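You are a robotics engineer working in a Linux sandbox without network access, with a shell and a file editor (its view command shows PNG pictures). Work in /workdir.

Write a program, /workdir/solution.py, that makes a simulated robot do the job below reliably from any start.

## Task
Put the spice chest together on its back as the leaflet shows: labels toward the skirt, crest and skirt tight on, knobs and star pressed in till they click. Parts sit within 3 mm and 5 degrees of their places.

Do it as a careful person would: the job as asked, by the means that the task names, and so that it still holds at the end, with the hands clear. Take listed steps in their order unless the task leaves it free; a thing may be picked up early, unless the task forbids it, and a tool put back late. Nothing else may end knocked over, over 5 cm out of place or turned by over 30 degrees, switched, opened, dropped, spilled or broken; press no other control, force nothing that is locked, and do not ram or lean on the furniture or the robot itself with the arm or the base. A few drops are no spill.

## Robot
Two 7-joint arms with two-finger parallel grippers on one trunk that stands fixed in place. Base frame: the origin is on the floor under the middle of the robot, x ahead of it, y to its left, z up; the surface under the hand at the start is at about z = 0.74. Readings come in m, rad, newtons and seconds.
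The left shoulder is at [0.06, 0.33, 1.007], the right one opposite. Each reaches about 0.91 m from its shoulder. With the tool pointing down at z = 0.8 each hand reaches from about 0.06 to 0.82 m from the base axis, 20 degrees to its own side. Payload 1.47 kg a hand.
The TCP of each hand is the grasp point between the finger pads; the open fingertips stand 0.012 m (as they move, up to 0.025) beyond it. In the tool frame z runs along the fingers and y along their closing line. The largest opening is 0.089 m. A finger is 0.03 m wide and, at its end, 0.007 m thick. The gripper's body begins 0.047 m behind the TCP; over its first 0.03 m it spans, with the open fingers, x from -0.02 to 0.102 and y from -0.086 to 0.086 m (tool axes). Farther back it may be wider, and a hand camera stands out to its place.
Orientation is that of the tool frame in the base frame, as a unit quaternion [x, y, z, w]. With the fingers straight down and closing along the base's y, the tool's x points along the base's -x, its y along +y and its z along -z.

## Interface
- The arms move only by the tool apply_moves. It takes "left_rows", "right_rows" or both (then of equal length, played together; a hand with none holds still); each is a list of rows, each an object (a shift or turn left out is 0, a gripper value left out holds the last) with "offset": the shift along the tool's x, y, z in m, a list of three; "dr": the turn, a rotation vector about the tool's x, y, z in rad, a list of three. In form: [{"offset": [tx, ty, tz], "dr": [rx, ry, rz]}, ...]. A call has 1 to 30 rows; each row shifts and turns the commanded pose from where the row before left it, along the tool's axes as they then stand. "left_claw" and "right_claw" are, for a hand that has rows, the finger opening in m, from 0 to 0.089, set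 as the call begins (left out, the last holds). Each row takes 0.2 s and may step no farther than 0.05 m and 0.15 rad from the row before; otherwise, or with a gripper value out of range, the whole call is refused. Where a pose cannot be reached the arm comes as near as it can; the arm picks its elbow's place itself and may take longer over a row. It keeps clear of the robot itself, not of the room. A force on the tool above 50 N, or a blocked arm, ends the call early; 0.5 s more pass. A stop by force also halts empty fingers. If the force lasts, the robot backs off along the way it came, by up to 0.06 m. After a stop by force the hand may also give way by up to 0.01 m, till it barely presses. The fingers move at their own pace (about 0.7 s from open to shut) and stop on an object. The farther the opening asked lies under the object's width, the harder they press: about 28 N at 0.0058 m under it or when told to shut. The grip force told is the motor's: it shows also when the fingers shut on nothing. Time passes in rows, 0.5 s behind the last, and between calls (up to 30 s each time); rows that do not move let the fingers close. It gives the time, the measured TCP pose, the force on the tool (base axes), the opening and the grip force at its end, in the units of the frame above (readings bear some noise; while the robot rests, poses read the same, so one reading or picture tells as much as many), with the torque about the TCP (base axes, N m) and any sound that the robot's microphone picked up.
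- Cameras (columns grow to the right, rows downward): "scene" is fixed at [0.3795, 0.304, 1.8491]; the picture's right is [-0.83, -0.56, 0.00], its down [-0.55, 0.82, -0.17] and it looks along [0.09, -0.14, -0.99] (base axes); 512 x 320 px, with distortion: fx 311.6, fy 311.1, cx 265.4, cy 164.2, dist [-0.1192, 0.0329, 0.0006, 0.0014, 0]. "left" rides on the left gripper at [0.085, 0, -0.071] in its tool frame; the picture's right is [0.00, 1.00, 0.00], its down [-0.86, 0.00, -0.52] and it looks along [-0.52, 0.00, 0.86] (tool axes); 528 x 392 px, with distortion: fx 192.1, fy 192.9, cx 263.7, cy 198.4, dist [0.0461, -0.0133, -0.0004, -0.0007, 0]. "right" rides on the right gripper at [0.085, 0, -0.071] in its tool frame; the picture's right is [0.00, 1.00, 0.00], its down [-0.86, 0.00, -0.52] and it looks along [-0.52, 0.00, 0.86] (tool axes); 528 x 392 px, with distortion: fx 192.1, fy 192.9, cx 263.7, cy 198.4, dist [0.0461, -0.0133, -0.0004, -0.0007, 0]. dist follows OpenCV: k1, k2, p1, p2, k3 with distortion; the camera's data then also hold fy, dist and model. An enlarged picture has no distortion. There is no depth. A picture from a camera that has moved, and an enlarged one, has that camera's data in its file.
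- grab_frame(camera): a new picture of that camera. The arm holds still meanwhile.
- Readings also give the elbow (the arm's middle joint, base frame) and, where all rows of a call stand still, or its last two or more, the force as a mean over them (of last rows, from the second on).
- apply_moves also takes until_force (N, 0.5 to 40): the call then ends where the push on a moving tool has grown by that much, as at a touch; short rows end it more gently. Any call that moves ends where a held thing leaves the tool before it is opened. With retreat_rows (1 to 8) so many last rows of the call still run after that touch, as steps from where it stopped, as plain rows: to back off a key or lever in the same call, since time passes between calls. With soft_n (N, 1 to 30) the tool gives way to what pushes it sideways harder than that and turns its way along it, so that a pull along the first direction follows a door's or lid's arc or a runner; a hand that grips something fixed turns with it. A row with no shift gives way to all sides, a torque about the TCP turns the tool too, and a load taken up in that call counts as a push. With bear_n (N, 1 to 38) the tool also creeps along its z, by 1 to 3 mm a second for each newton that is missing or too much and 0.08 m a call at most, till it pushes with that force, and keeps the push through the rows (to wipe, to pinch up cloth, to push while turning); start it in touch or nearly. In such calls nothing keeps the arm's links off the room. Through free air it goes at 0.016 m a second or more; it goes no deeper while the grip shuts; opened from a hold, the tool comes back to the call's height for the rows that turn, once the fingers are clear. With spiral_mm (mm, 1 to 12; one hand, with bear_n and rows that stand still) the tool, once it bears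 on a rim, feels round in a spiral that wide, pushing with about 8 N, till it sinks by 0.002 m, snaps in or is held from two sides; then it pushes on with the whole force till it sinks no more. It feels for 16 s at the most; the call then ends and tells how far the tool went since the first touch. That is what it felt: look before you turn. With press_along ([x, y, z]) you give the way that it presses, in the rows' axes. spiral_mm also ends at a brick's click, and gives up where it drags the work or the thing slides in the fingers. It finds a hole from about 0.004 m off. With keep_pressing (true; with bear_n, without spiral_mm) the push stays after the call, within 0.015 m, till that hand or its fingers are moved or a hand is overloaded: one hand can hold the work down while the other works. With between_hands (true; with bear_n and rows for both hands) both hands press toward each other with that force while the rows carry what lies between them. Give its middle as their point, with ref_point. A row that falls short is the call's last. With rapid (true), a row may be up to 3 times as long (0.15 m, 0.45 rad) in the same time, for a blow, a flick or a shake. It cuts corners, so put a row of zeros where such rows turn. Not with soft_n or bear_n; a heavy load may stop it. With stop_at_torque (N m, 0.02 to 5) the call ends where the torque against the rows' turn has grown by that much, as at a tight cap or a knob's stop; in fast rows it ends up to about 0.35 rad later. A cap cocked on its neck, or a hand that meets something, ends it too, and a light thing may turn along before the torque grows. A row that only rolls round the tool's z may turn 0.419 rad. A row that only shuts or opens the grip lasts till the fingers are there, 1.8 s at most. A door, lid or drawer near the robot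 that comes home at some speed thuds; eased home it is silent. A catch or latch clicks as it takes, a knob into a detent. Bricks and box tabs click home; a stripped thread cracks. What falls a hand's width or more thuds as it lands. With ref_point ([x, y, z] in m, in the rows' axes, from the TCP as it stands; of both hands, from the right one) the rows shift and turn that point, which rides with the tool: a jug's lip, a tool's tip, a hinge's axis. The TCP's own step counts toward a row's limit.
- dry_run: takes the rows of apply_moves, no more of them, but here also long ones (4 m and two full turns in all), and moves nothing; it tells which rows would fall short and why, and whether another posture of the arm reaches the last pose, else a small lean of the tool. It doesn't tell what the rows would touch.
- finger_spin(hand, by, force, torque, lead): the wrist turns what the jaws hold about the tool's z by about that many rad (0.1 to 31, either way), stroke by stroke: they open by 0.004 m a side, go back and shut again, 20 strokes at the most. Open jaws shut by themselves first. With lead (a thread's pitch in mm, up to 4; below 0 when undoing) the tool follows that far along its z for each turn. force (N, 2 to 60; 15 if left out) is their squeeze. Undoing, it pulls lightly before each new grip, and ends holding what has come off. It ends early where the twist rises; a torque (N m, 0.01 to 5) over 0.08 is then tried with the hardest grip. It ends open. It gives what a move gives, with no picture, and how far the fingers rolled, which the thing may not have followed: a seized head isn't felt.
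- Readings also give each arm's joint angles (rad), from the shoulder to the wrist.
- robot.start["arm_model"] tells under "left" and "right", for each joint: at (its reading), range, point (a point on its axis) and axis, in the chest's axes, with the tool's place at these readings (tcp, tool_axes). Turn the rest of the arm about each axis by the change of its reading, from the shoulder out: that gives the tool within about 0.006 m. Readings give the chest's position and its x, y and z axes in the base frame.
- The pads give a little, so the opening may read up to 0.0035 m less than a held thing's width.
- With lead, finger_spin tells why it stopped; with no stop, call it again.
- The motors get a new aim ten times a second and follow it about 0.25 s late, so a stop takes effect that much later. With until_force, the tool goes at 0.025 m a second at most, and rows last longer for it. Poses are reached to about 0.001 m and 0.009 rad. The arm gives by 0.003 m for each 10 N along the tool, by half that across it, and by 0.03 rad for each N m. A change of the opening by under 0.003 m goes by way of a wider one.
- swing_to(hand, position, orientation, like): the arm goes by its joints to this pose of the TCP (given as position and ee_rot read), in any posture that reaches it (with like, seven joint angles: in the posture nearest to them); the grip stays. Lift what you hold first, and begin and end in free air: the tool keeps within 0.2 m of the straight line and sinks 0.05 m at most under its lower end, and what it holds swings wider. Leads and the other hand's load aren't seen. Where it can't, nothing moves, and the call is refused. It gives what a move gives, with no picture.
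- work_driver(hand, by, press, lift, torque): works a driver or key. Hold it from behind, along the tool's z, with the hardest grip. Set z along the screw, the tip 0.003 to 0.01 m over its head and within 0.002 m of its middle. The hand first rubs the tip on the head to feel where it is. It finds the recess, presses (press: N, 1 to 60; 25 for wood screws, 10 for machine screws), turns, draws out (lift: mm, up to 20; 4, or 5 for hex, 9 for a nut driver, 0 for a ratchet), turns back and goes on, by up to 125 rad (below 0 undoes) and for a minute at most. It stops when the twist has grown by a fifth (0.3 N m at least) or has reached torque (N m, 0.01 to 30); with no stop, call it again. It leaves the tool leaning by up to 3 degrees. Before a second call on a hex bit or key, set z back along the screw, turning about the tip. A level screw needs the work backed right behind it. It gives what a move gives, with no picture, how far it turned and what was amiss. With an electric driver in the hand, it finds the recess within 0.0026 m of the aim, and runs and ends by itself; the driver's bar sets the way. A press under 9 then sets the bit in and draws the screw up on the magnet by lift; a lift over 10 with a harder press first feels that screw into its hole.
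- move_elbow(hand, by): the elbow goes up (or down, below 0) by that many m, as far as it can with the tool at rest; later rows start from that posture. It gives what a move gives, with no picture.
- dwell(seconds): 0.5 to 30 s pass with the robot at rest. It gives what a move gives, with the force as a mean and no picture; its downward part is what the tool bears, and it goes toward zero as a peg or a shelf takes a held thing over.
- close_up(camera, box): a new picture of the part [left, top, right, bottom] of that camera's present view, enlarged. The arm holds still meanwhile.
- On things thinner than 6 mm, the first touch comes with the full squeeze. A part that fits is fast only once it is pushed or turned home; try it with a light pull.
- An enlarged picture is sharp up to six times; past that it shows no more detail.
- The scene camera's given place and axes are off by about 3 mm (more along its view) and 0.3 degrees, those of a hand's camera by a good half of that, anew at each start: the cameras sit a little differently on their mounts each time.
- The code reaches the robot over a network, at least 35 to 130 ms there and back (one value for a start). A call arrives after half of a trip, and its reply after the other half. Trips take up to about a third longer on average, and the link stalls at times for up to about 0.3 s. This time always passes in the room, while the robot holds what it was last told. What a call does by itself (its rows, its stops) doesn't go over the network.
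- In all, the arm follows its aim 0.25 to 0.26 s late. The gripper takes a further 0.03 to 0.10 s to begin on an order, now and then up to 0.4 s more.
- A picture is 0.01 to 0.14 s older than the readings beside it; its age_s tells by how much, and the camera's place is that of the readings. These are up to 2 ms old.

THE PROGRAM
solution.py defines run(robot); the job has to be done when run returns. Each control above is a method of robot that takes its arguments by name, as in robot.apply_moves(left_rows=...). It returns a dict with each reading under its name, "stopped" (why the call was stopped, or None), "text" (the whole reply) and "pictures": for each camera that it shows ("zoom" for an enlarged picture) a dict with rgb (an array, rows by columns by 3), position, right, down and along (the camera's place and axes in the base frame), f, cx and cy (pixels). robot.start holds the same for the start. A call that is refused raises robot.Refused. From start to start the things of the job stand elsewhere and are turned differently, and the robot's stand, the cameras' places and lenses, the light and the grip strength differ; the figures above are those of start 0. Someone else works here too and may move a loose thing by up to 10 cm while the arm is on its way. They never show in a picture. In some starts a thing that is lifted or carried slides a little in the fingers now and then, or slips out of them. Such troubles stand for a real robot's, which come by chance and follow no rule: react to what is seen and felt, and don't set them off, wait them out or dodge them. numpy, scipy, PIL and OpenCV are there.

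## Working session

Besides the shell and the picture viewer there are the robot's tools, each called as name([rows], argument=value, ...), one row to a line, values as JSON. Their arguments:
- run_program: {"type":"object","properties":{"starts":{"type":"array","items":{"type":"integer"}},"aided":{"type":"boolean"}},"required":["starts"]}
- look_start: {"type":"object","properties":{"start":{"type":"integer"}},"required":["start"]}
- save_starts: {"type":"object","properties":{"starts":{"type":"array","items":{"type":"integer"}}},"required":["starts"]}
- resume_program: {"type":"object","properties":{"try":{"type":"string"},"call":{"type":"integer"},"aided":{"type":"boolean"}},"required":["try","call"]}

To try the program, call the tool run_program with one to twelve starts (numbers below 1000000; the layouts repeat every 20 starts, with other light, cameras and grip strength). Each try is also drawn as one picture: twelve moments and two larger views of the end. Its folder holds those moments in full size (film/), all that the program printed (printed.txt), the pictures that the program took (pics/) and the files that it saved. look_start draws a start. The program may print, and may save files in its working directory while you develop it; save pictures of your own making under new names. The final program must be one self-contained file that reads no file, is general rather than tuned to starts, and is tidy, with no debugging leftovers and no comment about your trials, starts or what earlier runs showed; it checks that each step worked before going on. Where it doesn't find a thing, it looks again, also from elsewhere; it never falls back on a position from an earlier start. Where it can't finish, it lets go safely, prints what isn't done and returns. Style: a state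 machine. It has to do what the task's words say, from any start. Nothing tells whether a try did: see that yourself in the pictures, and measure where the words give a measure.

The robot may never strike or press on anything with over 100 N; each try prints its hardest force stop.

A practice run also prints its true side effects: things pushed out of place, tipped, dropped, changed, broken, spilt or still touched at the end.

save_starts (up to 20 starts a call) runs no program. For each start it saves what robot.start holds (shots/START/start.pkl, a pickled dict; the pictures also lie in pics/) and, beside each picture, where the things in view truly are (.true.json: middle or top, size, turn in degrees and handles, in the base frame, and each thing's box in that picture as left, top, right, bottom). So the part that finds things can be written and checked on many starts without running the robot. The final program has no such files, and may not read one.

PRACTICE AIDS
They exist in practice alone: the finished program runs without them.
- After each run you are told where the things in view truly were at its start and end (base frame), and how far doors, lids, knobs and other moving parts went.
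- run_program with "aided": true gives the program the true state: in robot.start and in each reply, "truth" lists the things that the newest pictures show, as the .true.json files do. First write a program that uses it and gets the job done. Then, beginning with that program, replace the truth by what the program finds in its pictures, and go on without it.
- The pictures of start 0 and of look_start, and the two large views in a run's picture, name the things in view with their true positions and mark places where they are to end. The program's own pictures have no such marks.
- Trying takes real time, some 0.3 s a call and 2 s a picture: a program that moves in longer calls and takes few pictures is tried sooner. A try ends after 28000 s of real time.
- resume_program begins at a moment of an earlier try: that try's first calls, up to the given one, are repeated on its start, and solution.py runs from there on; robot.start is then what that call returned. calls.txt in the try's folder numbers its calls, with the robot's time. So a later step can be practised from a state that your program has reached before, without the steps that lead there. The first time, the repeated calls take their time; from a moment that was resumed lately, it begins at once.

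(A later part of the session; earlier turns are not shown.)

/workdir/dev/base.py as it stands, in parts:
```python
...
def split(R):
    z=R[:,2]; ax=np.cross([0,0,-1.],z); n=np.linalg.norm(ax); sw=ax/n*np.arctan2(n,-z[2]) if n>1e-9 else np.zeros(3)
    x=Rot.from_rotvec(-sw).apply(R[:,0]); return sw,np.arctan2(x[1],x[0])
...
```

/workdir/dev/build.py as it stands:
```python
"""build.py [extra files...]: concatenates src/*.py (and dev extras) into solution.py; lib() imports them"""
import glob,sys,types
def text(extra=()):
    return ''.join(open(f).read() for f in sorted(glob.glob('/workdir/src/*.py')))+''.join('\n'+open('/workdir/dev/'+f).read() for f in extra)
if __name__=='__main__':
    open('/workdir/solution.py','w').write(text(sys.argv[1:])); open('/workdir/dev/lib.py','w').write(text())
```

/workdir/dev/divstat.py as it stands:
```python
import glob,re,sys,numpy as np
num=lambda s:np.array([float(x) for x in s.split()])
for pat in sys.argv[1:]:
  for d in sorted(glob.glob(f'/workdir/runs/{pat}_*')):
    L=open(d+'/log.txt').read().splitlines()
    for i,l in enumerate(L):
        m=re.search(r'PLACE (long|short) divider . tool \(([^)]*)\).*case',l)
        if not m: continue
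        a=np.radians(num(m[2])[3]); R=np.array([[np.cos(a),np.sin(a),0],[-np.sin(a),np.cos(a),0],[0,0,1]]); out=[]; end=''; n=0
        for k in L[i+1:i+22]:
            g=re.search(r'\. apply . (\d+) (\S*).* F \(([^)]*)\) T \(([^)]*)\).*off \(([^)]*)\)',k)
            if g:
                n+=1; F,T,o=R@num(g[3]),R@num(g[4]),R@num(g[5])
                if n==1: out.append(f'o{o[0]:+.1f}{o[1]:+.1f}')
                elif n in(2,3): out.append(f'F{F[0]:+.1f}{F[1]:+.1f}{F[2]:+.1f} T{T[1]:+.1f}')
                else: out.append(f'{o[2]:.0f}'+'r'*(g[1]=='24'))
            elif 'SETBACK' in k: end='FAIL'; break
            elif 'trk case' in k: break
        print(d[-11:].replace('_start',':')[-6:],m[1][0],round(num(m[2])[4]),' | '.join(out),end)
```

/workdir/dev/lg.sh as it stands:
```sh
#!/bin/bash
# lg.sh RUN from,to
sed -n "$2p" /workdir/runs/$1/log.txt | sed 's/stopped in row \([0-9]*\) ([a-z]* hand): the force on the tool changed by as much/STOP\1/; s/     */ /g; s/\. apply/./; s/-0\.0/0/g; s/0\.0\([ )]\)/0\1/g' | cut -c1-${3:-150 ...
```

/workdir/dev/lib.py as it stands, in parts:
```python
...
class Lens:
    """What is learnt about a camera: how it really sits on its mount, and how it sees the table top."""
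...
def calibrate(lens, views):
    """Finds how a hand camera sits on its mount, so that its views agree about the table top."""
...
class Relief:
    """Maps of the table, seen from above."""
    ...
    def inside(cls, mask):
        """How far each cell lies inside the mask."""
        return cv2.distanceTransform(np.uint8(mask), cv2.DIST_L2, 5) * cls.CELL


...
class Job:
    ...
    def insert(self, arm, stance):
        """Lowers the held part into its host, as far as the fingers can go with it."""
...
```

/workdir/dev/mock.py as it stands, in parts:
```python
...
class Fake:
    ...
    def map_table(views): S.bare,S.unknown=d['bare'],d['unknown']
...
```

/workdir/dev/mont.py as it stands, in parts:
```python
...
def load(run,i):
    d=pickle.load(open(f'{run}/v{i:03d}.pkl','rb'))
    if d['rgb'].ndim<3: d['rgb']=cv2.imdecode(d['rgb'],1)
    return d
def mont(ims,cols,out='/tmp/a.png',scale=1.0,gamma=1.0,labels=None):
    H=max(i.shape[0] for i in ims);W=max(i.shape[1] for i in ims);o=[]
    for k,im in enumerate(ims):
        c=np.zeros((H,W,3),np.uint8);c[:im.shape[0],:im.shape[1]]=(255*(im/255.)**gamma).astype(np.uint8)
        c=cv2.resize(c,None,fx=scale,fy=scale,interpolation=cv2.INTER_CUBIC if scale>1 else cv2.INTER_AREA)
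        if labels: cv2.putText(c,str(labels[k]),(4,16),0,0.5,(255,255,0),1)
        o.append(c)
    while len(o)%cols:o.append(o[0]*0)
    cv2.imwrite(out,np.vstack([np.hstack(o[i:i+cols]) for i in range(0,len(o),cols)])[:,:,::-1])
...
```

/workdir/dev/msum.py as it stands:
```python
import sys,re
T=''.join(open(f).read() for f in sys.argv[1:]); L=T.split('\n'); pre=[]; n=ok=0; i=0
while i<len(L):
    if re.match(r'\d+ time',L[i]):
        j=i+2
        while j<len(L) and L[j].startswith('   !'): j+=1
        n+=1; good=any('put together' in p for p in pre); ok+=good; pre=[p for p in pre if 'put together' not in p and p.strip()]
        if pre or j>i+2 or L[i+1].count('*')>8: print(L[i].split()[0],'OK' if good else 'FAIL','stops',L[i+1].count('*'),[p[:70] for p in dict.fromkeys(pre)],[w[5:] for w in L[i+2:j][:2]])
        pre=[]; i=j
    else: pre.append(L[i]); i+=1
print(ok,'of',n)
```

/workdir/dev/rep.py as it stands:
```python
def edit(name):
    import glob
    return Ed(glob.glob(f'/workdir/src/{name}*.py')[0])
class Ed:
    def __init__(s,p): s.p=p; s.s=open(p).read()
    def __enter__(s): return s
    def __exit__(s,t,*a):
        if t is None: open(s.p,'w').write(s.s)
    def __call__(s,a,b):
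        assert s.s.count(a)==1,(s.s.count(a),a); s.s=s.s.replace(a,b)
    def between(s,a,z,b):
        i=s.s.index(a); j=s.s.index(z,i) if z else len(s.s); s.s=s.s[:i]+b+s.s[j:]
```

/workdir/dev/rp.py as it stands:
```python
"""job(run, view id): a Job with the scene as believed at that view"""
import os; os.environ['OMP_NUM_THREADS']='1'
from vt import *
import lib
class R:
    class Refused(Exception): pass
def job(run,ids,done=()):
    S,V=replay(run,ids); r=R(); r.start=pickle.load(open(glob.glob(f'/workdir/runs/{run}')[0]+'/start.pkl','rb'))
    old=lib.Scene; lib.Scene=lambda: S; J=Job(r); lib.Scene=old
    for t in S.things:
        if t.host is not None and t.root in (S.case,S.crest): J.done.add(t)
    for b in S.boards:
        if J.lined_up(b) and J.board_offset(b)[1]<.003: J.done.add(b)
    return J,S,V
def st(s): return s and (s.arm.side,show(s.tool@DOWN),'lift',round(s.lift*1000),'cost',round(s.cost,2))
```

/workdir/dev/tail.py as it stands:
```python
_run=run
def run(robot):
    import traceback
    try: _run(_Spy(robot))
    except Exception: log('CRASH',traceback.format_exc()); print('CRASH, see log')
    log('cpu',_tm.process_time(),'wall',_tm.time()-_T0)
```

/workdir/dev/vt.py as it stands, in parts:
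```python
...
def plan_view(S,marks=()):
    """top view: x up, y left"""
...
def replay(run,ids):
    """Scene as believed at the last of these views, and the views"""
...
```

```bash
cd /workdir/dev && cat > /tmp/e9.py <<'E'
import sys; sys.path.insert(0,'/workdir/dev')
from rep import edit,Ed
with edit('60') as r:
    r('''        rows = np.arange(Relief.SIZE[0])[:, None]
        behind = np.maximum.accumulate(np.where(Relief.inside(self.bare) > 0, rows, -1))
''','''        rows, columns = np.indices(Relief.SIZE)
        front, side = [np.median(self.bare.argmax(axis)[self.bare.any(axis)]) for axis in (0, 1)]
        behind = np.maximum.accumulate(np.where(self.bare & (columns > side + 5), rows, -1))
''')
    r('''        front = np.median(self.bare.argmax(0)[self.bare.any(0)])
''','')
E
python /tmp/e9.py; cd ..; dev/lg.sh 023_start68 56,100 150; echo ...; dev/lg.sh 023_start68 134,152 150; echo =====; dev/lg.sh 023_start71 20,52 150; python dev/divstat.py 023 | cut -c1-200
```

```text
[ 154 c94] trk case v 29 ok 0.79 0.86 (0.3 0 -0.3 0 0 0.3)
[ 154 c94] APPROACH long divider
[ 158 c97] trk rack v 30 ok 0.74 0.67 (0.9 0.2 0.2 0 0 0.1)
[ 158 c97] fit long divider v 30 ok 0.89 0.91 (-0.2 0.1 -0.1 0 0 0)
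[ 158 c97] GRIP long divider l tool (800.9 381.8 797.7 91.3 15.6) lift 0.00 open 24.53 cost 1.63 table 
[ 161 c98] . l 12   F (-0.3 0.3 0.9) T (-0.1 -0.3 0.3) w 24.90 off (0.1 -0.1 0.3)
[ 162 c99] . l 1   F (-0.8 0.4 0.3) T (0 0.3 -0.2) w 5.90 off (-0.1 -0.1 0.4)
[ 163 c100] CARRY long divider
[ 170 c103] hand long divider v 31 ok 0.89 0.86 (0.9 -0.3 0.9 0.2 -0.1 -0.1) lean 0.25
[ 170 c104] trk case v 32 ok 0.85 0.90 (-0.2 0.2 -0.2 0 0 0.2)
[ 170 c104] PLACE long divider l tool (568.1 184.5 795.4 0.6 15.0) lift 0.00 open 13.00 cost 0.03 case GOAL
[ 172 c105] . l 7   F (-0.9 0.1 -1.0) T (0.1 -0.2 -0.3) w 5.90 off (0.3 -0.2 58.0)
[ 178 c106] . l 30   F (-1.8 0.9 4.3) T (0.6 2.9 0.2) w 5.90 off (-0.3 0.2 52.4)
[ 185 c107] . l 30   F (0.6 -0.1 0.7) T (-0.1 0.6 -0.6) w 5.90 off (-0.5 -1.0 51.3)
[ 186 c108] . l 3 STOP3  F (1.0 -0.8 0.2) T (0.2 0.8 0.7) w 5.90 off (-0.5 -1.0 50.8)
[ 186 c109] fit case v 33 ok 0.86 0.87 (0.7 -2.9 -0.1 0 0 -1.0)
[ 188 c110] . l 11 STOP3  F (0.5 0.4 0.8) T (-0.2 0.3 0.1) w 5.90 off (-0.2 -1.4 49.2)
[ 194 c111] . l 30   F (1.6 0 2.0) T (-0.3 2.4 -0.4) w 5.90 off (0 -1.1 48.3)
[ 195 c112] . l 10 STOP3  F (-0.8 -0.1 0.7) T (0.1 0.7 0.4) w 5.90 off (-0.6 -0.7 46.8)
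[ 202 c113] . l 30   F (-0.6 0 3.2) T (0.3 2.7 -0.4) w 5.90 off (0.6 -0.5 44.8)
[ 203 c114] . l 9 STOP4  F (0.1 -0.2 -0.2) T (-0.1 -0.2 0) w 5.90 off (1.1 -0.7 38.1)
[ 210 c115] . l 30   F (1.2 0.3 2.3) T (0.2 2.4 -0.5) w 5.90 off (2.2 0.1 37.3)
[ 211 c116] . l 8 STOP3  F (-0.3 0.1 -1.6) T (0.2 0 0) w 5.90 off (1.6 -0.7 35.0)
[ 211 c116] SETBACK long divider : it does not go in
[ 211 c116] RECOVER long divider
[ 212 c117] SEARCH long divider
[ 219 c120] loaded swing (0.5 0 -0.5 0 0.2 0 -0.1) (0 0)
[ 220 c122] trk case v 35 ok 0.77 0.92 (4.0 -1.8 -0.3 0 0 -0.7)
[ 220 c122] found case (575.6 182.4 739.2 -0.2 0)
[ 220 c122] CARRY long divider
[ 220 c122] LEVEL long divider
[ 223 c124] trk case v 36 ok 0.79 0.84 (0.3 0.2 -0.2 0 0 -0.1)
[ 228 c125] . l 21 stopped in row 19 (left hand): the force on the tool changed by as muc  F (0.5 -0.3 0.2) T (-0.1 -0.5 0.2) w 5.90 off (5.4 -58.2 52
[ 230 c126] CARRY long divider
[ 240 c131] hand long divider v 37 ok 0.86 0.80 (-1.1 0 0.9 0 0 0.1) lean 0.16
[ 240 c132] trk case v 38 ok 0.85 0.87 (-0.6 -0.6 0.1 0 0 0)
[ 240 c132] PLACE long divider l tool (572.8 182.4 790.6 -0.3 15.1) lift 0.00 open 13.00 cost 0.03 case GOAL
[ 242 c133] . l 7   F (0.2 -0.1 -0.7) T (-0.1 0 0.2) w 5.90 off (-0.2 -0.2 58.0)
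[ 249 c134] . l 30   F (-0.5 0.2 0.3) T (-0.1 0.2 -0.2) w 5.90 off (-2.1 0.3 50.8)
[ 250 c135] . l 3   F (0.2 -0.1 0.5) T (0 0.1 0.4) w 5.90 off (-1.3 0 44.3)
[ 250 c136] fit case v 39 ok 0.87 0.81 (-3.2 -0.2 0.1 0 0 0.2)
[ 253 c137] . l 9   F (0.8 -0.9 1.7) T (0.3 -0.4 -0.3) w 5.90 off (-0.4 0 0.7)
[ 255 c140] trk case v 40 ok 0.83 0.80 (-2.5 0.1 0.1 0 0 0.2)
[ 255 c140] fit long divider v 40 ok 0.81 0.95 (0.7 0 0.4 0.1 -0.5 -0.1)
[ 255 c140] APPROACH short divider
...
[ 311 c176] APPROACH skirt
[ 314 c178] trk skirt v 51 ok 0.74 0.94 (-0.2 -0.7 0.3 0 0 0)
[ 314 c178] GRIP skirt l tool (541.7 432.0 766.8 -85.1 0) lift 0.00 open 48.80 cost 1.81 table 
[ 317 c179] . l 8   F (-0.6 0.5 0.8) T (0.1 0.5 0.1) w 48.90 off (-0.4 -0.7 0.4)
[ 318 c180] . l 1   F (-0.8 0.6 0.7) T (0.5 -0.3 -0.2) w 33.90 off (-0.4 -0.7 0.6)
[ 319 c181] CARRY skirt
[ 330 c186] hand skirt v 52 ok 0.82 0.93 (-0.6 -0.1 0.5 0.1 -0.2 0) lean 0.10
[ 330 c186] PLACE skirt l tool (755.5 211.4 767.0 90 0.2) lift 0.00 open 48.80 cost 1.80 table 
[ 331 c187] . l 7 stopped in row 1 (left hand): the held thing left the tool; the comman  F (0.2 -0.6 -0.3) T (0 0.3 0.1) w 0.10 off (1.7 -0.7 28.0)
[ 331 c187] SETBACK skirt : it met something on the way down
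[ 331 c187] RECOVER skirt
[ 333 c189] SETBACK skirt : it has slipped out of the fingers
[ 333 c189] SEARCH skirt
[ 339 c194] found skirt (772.9 208.8 739.5 89.9 0)
[ 339 c194] APPROACH crest
[ 345 c198] trk crest v 55 ok 0.77 0.88 (-0.1 -0.6 -0.1 0 0 0)
[ 345 c198] GRIP crest l tool (641.3 380.9 764.1 -87.7 0) lift 0.00 open 71.00 cost 0.05 table 
[ 348 c199] . l 9   F (0.4 0 -0.1) T (-0.2 0 0.4) w 70.90 off (0.2 0 0.2)
[ 350 c200] . l 1   F (-0.6 0.6 -0.2) T (-0.3 -0.2 0.2) w 55.90 off (-0.1 -0.1 -0.2)
=====
[  79 c43] . l 1   F (-1.1 -0.2 0.2) T (0.2 0.1 -0.1) w 5.80 off (0.2 0.5 -0.3)
[  80 c44] CARRY long divider
[  86 c47] hand long divider v 16 ok 0.83 0.80 (-0.2 0 -0.4 0 0 0) lean 0.22
[  86 c48] trk case v 17 ok 0.83 0.91 (-0.2 0.2 -0.2 0 0 -0.1)
[  86 c48] PLACE long divider l tool (617.9 326.9 796.2 14.7 15.0) lift 0.00 open 13.00 cost 0.03 case GOAL
[  88 c49] . l 7   F (-0.4 0.3 -0.1) T (0 -0.1 0.1) w 5.80 off (0.4 -0.2 57.6)
[  95 c50] . l 30   F (0.1 0.2 4.4) T (0 0.4 0.3) w 5.80 off (0.2 -0.5 53.8)
[ 102 c51] . l 30   F (0.4 -0.2 5.2) T (-0.1 0.5 -0.5) w 5.80 off (0.7 -0.4 53.4)
[ 108 c52] . l 30   F (0.4 -0.3 -0.6) T (0 0.2 -0.2) w 5.80 off (-0.8 -0.3 50.8)
[ 109 c53] . l 3   F (0.2 0.8 3.2) T (-0.5 2.2 -0.3) w 5.80 off (0.2 0 46.7)
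[ 109 c53] SETBACK long divider : one end is caught on the rim
[ 109 c53] RECOVER long divider
[ 110 c54] SEARCH long divider
[ 117 c57] loaded swing (0.5 -0.1 -0.7 0 0.3 0 -0.2) (0 0)
[ 119 c59] trk case v 19 ok 0.77 0.92 (2.6 -2.1 -0.3 0 0 -1.8)
[ 119 c59] CARRY long divider
[ 119 c59] LEVEL long divider
[ 122 c61] trk case v 20 ok 0.81 0.88 (0 0 -0.2 0 0 0)
[ 127 c62] . l 21 stopped in row 19 (left hand): the force on the tool changed by as muc  F (0.2 0.7 0.5) T (0 0.7 0.1) w 5.80 off (14.9 -55.7 53.9)
[ 128 c63] CARRY long divider
[ 138 c68] hand long divider v 21 ok 0.83 0.87 (-0.8 0 0 0 0 0) lean 0.39
[ 138 c69] trk case v 22 ok 0.82 0.90 (-0.7 0.1 -0.2 0 0 -0.1)
[ 138 c69] PLACE long divider l tool (620.7 325.7 793.4 12.8 15.2) lift 0.00 open 13.00 cost 0.03 case GOAL
[ 140 c70] . l 7   F (-0.8 -0.1 -0.2) T (-0.1 -0.3 -0.1) w 5.80 off (0.2 0.2 57.3)
[ 147 c71] . l 30   F (-1.0 1.0 -0.3) T (0.5 -0.3 0) w 5.80 off (0.1 0.2 50.6)
[ 148 c72] . l 3   F (0.1 -0.4 0.9) T (0.2 0.1 0) w 5.80 off (-0.6 0 44.1)
[ 148 c73] fit case v 23 ok 0.82 0.75 (-0.5 0.6 0.2 0 0 -0.3)
[ 150 c74] . l 10   F (0.1 -0.5 0.1) T (-0.2 0.3 -0.2) w 5.80 off (0 0.2 0.1)
[ 153 c77] trk case v 24 ok 0.77 0.67 (-0.4 0.7 0.4 0 0 -0.2)
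[ 153 c77] fit long divider v 24 ok 0.72 0.95 (0.5 -0.1 4.0 0.1 -0.7 0.1)
[ 153 c77] PRESS long divider
[ 154 c78] . l 2   F (0.3 0.1 0.8) T (-0.2 0.1 0.3) w 0.10 off (628.0 327.8 859.3)
[ 154 c79] trk case v 25 ok 0.79 0.69 (-0.2 -0.3 0 0 0 0)
23:134 l 0 o-0.7+0.8 | F+0.6+0.3-0.3 T-0.2 | F-0.9-0.3-0.4 T+0.1 | -0 
23:134 s 0 o-0.1+0.9 | F-0.7+1.7-1.2 T-0.4 | F+0.1-0.3+0.3 T+0.1 | 23 
23:134 s 0 o+0.5+0.6 | F+0.3-0.3-0.6 T+0.1 | F-0.5+0.4-0.3 T-0.4 | 23 
023:60 l 0 o+0.2+0.5 | F+0.7-1.3+0.1 T+0.4 | F-0.4-0.5-1.2 T+0.4 | 0 
023:60 s 0 o-0.8+0.5 | F+0.1+0.3-0.1 T+0.3 | F+0.8+1.3-0.6 T-0.3 | 22 
023:60 s 0 o+0.6-0.3 | F+1.0+2.0+0.5 T-0.5 | F-0.3-0.5-0.6 T-0.1 | 22 
023:63 l 0 o-0.6-1.0 | F+0.8-0.8-0.5 T+0.3 | F+0.3-0.8+0.0 T+0.1 | 1 
023:63 s 0 o+0.8-0.9 | F-0.4-0.4+0.3 T+0.3 | F+0.5-0.3+0.0 T-0.1 | 22 
023:63 s 0 o-0.5+0.2 | F-0.5+0.8+0.3 T+0.1 | F+0.9+0.2-0.3 T-0.2 | 21 
023:65 l 15 o-0.6+0.4 | F+0.2-0.5+4.5 T-2.8 | F+0.4-1.8-0.4 T-0.2 | 42 | 1 
023:65 s 0 o-0.2-0.8 | F+0.2+0.1-0.2 T+0.1 | F-1.5-0.9+0.7 T+0.4 | 22 
023:65 s 0 o+0.1-0.2 | F+0.7+0.3+0.1 T-0.1 | F+0.0-0.6+0.8 T-0.1 | 21 
023:66 l 0 o-0.1-1.4 | F+0.3-0.0-0.6 T+0.2 | F-0.1+0.2+0.4 T+0.2 | 1 
023:66 s 0 o+0.4+0.2 | F-0.2+0.5-0.2 T-0.0 | F+0.1+0.2+0.1 T-0.1 | 22 
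023:66 s 0 o+0.4+0.2 | F-0.4-0.1-0.5 T+0.2 | F-0.4+0.2-1.1 T+0.0 | 23 
023:68 l 15 o+0.3-0.2 | F-1.8+0.9+4.3 T+2.9 | F+0.6-0.1+0.7 T+0.6 | 51 | 49 | 48 | 47 | 45 | 38 | 37 | 35 FAIL
023:68 l 15 o-0.2-0.2 | F-0.5+0.2+0.3 T+0.2 | F+0.2-0.1+0.5 T+0.1 | 1 
023:68 s 0 o+0.0+0.0 | F+0.8-1.1-1.7 T+0.3 | F-0.1-0.8-0.5 T-0.1 | 22 
023:68 s 0 o+0.3-0.0 | F-0.8-1.7-0.1 T+0.2 | F+0.9-0.0-0.1 T-0.2 | 22 
023:70 l 0 o+0.1-0.3 | F+0.6-0.2+0.1 T+0.2 | F+0.1-0.2-0.2 T-0.4 | -0 
023:70 s 0 o+0.3+0.3 | F+0.4+1.9-0.4 T+0.1 | F-0.7+0.4+0.0 T-0.1 | 22 
023:70 s 0 o-0.3-0.5 | F-0.3-0.1+0.0 T-0.0 | F+0.9+0.6-0.1 T-0.0 | 21 
023:71 l 15 o+0.3-0.3 | F+0.1+0.2+4.4 T+0.4 | F+0.3-0.3+5.2 T+0.5 | 51 | 47 FAIL
023:71 l 15 o+0.2+0.2 | F-0.8+1.2-0.3 T-0.4 | F+0.0-0.4+0.9 T+0.1 | 0 
023:71 s 0 o-0.3+0.3 | F-0.2+0.6-1.1 T-0.1 | F-0.3+0.8-1.2 T+0.3 | 23 
023:71 s 15 o-0.0+0.3 | F-0.1+0.5+0.1 T-0.2 | F+0.4+0.9-0.4 T+0.2 | 24 
023:72 l 0 o-0.5+0.0 | F-0.1-0.9-0.4 T+0.1 | F-0.6+0.4-0.3 T+0.0 | 0 
023:72 s 0 o+0.4+0.1 | F+0.2+0.1-0.2 T-0.2 | F-0.8+0.9-0.3 T-0.2 | 23 
023:72 s 0 o+0.2-0.3 | F+0.1+2.2-0.2 T-0.3 | F+1.3+0.7+0.6 T-0.4 | 22 
023:75 l 15 o+0.2-0.7 | F+0.9-0.3-0.2 T+0.5 | F-0.3+0.5-1.0 T-0.3 | 2 
023:75 s 0 o+0.3+0.4 | F-0.2+0.4+0.2 T-0.2 | F-0.3-0.2+0.1 T-0.2 | 21 
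023:75 s 15 o-0.2-0.7 | F+0.4+2.0-0.4 T-0.1 | F-0.0+0.4-0.4 T-0.1 | 24 
023:78 l 15 o+0.4-0.5 | F-0.0+1.5-0.1 T+0.1 | F+0.6-0.4+0.0 T-0.2 | -0 
023:78 s 0 o-0.2+0.5 | F+0.3+1.6-0.2 T+0.1 | F-0.6-0.3-0.6 T+0.0 | 22 
023:78 s 15 o-0.8+0.6 | F+0.9+1.2-0.4 T-0.1 | F-0.1-0.5-0.1 T-0.3 | 24 
023:79 l 0 o+0.0+0.0 | F+1.4-0.7+0.0 T+0.1 | F+0.3-0.1-0.2 T+0.2 | -0 
023:79 s 0 o-0.3+0.4 | F+0.6+1.8+0.0 T+0.1 | F+0.5+0.4-0.5 T+0.1 | 21 
023:79 s 0 o-0.1+0.2 | F-0.3+1.7-0.4 T-0.4 | F-0.5+0.1-0.4 T-0.3 | 17 
```

```bash
cd /workdir && python dev/build.py dbg.py tail.py && cp -r src dev/src_024 && cd dev && cat > /tmp/t15.py <<'E'
import sys; sys.path.insert(0,'/workdir/dev')
from rp import *
src={}
for f in sorted(glob.glob('/workdir/runs/0*/scene1.pkl')): src[int(f.split('start')[1].split('/')[0])%20]=f
ims=[]
for n,f in sorted(src.items()):
    d=pickle.load(open(f,'rb')); S,V=replay(f[:-11],range(1,12))
    for t,l in zip(S.things,d['frames']): t.local=l
    for v in V:
        if v.id in(1,7):
            cam=load(f[:-11],v.id)['cam']; L=Lens(); calibrate(L,[w for w in V if (w.id<7)==(v.id<7) and not setattr(w,'lens',L)])
    S.map_table(V); pickle.dump({**d,'unknown':S.unknown,'bare':S.bare},open(f'/workdir/dev/scenes/{n}.pkl','wb')); ims.append(plan_view(S)[::2,::2])
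cv2.imwrite('/tmp/a.png',np.vstack([np.hstack(ims[i:i+5]) for i in range(0,20,5)])[...,::-1])
E
python /tmp/t15.py
```

```text
(no output)
```

View /tmp/a.png

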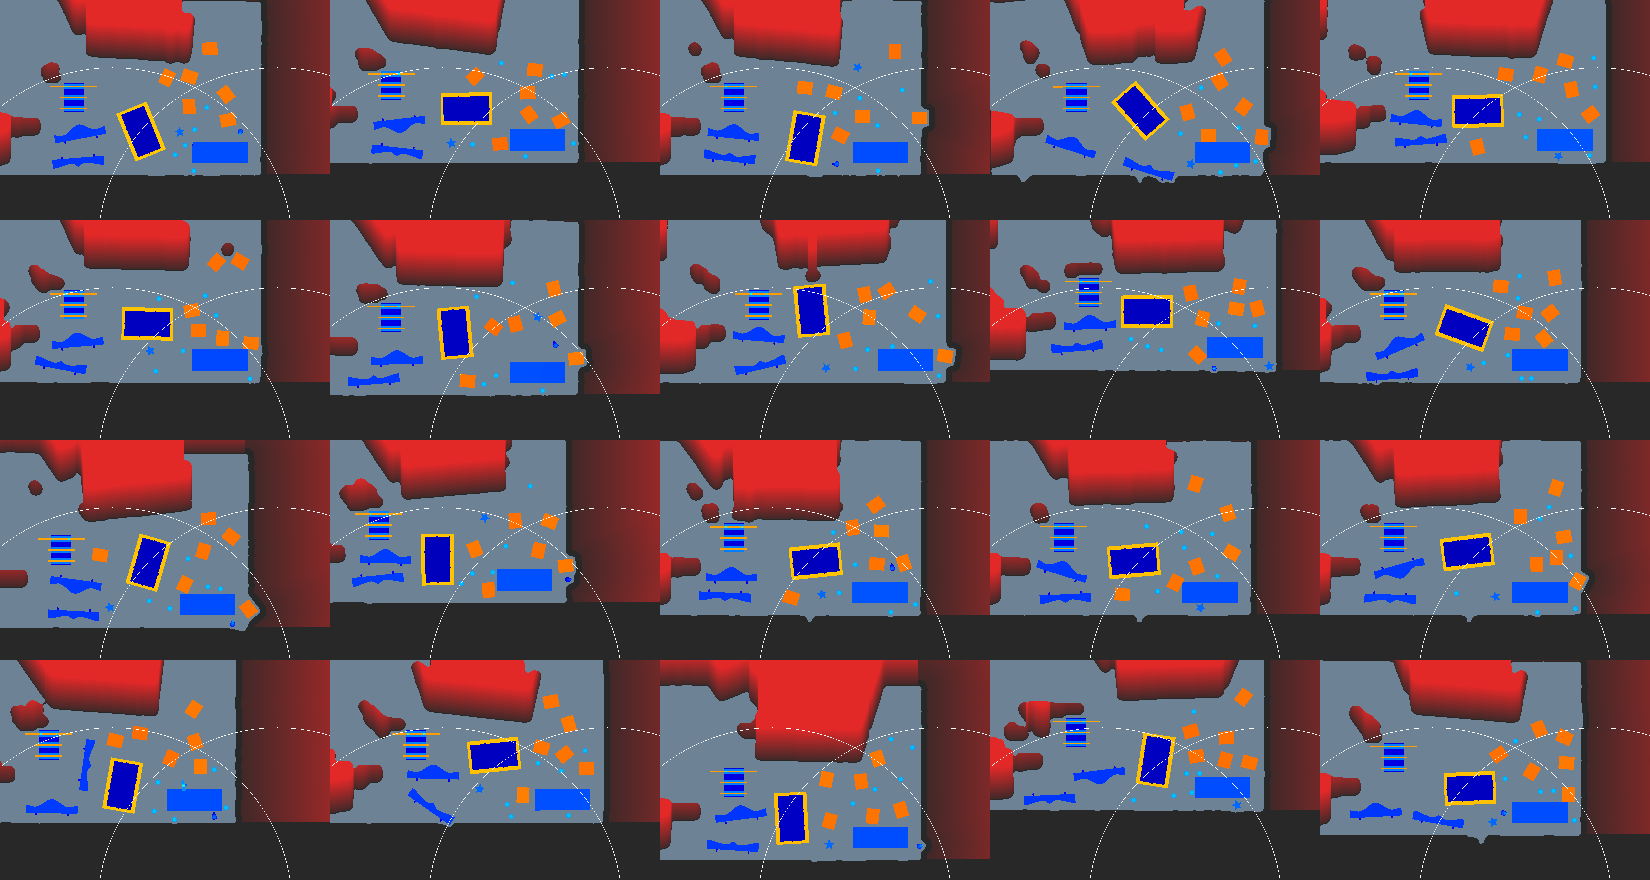

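```bash
cd /workdir/dev && mkdir -p /tmp/mk && cp *.py /tmp/mk/ && cd /tmp/mk && (nohup timeout 1700 python mock.py 200:400:2 > /tmp/m1.txt 2>&1 &) ; cd /tmp/mk && (nohup timeout 1700 python mock.py 201:400:2 > /tmp/m2.txt 2>&1 &)
```

```text
(no output)
```

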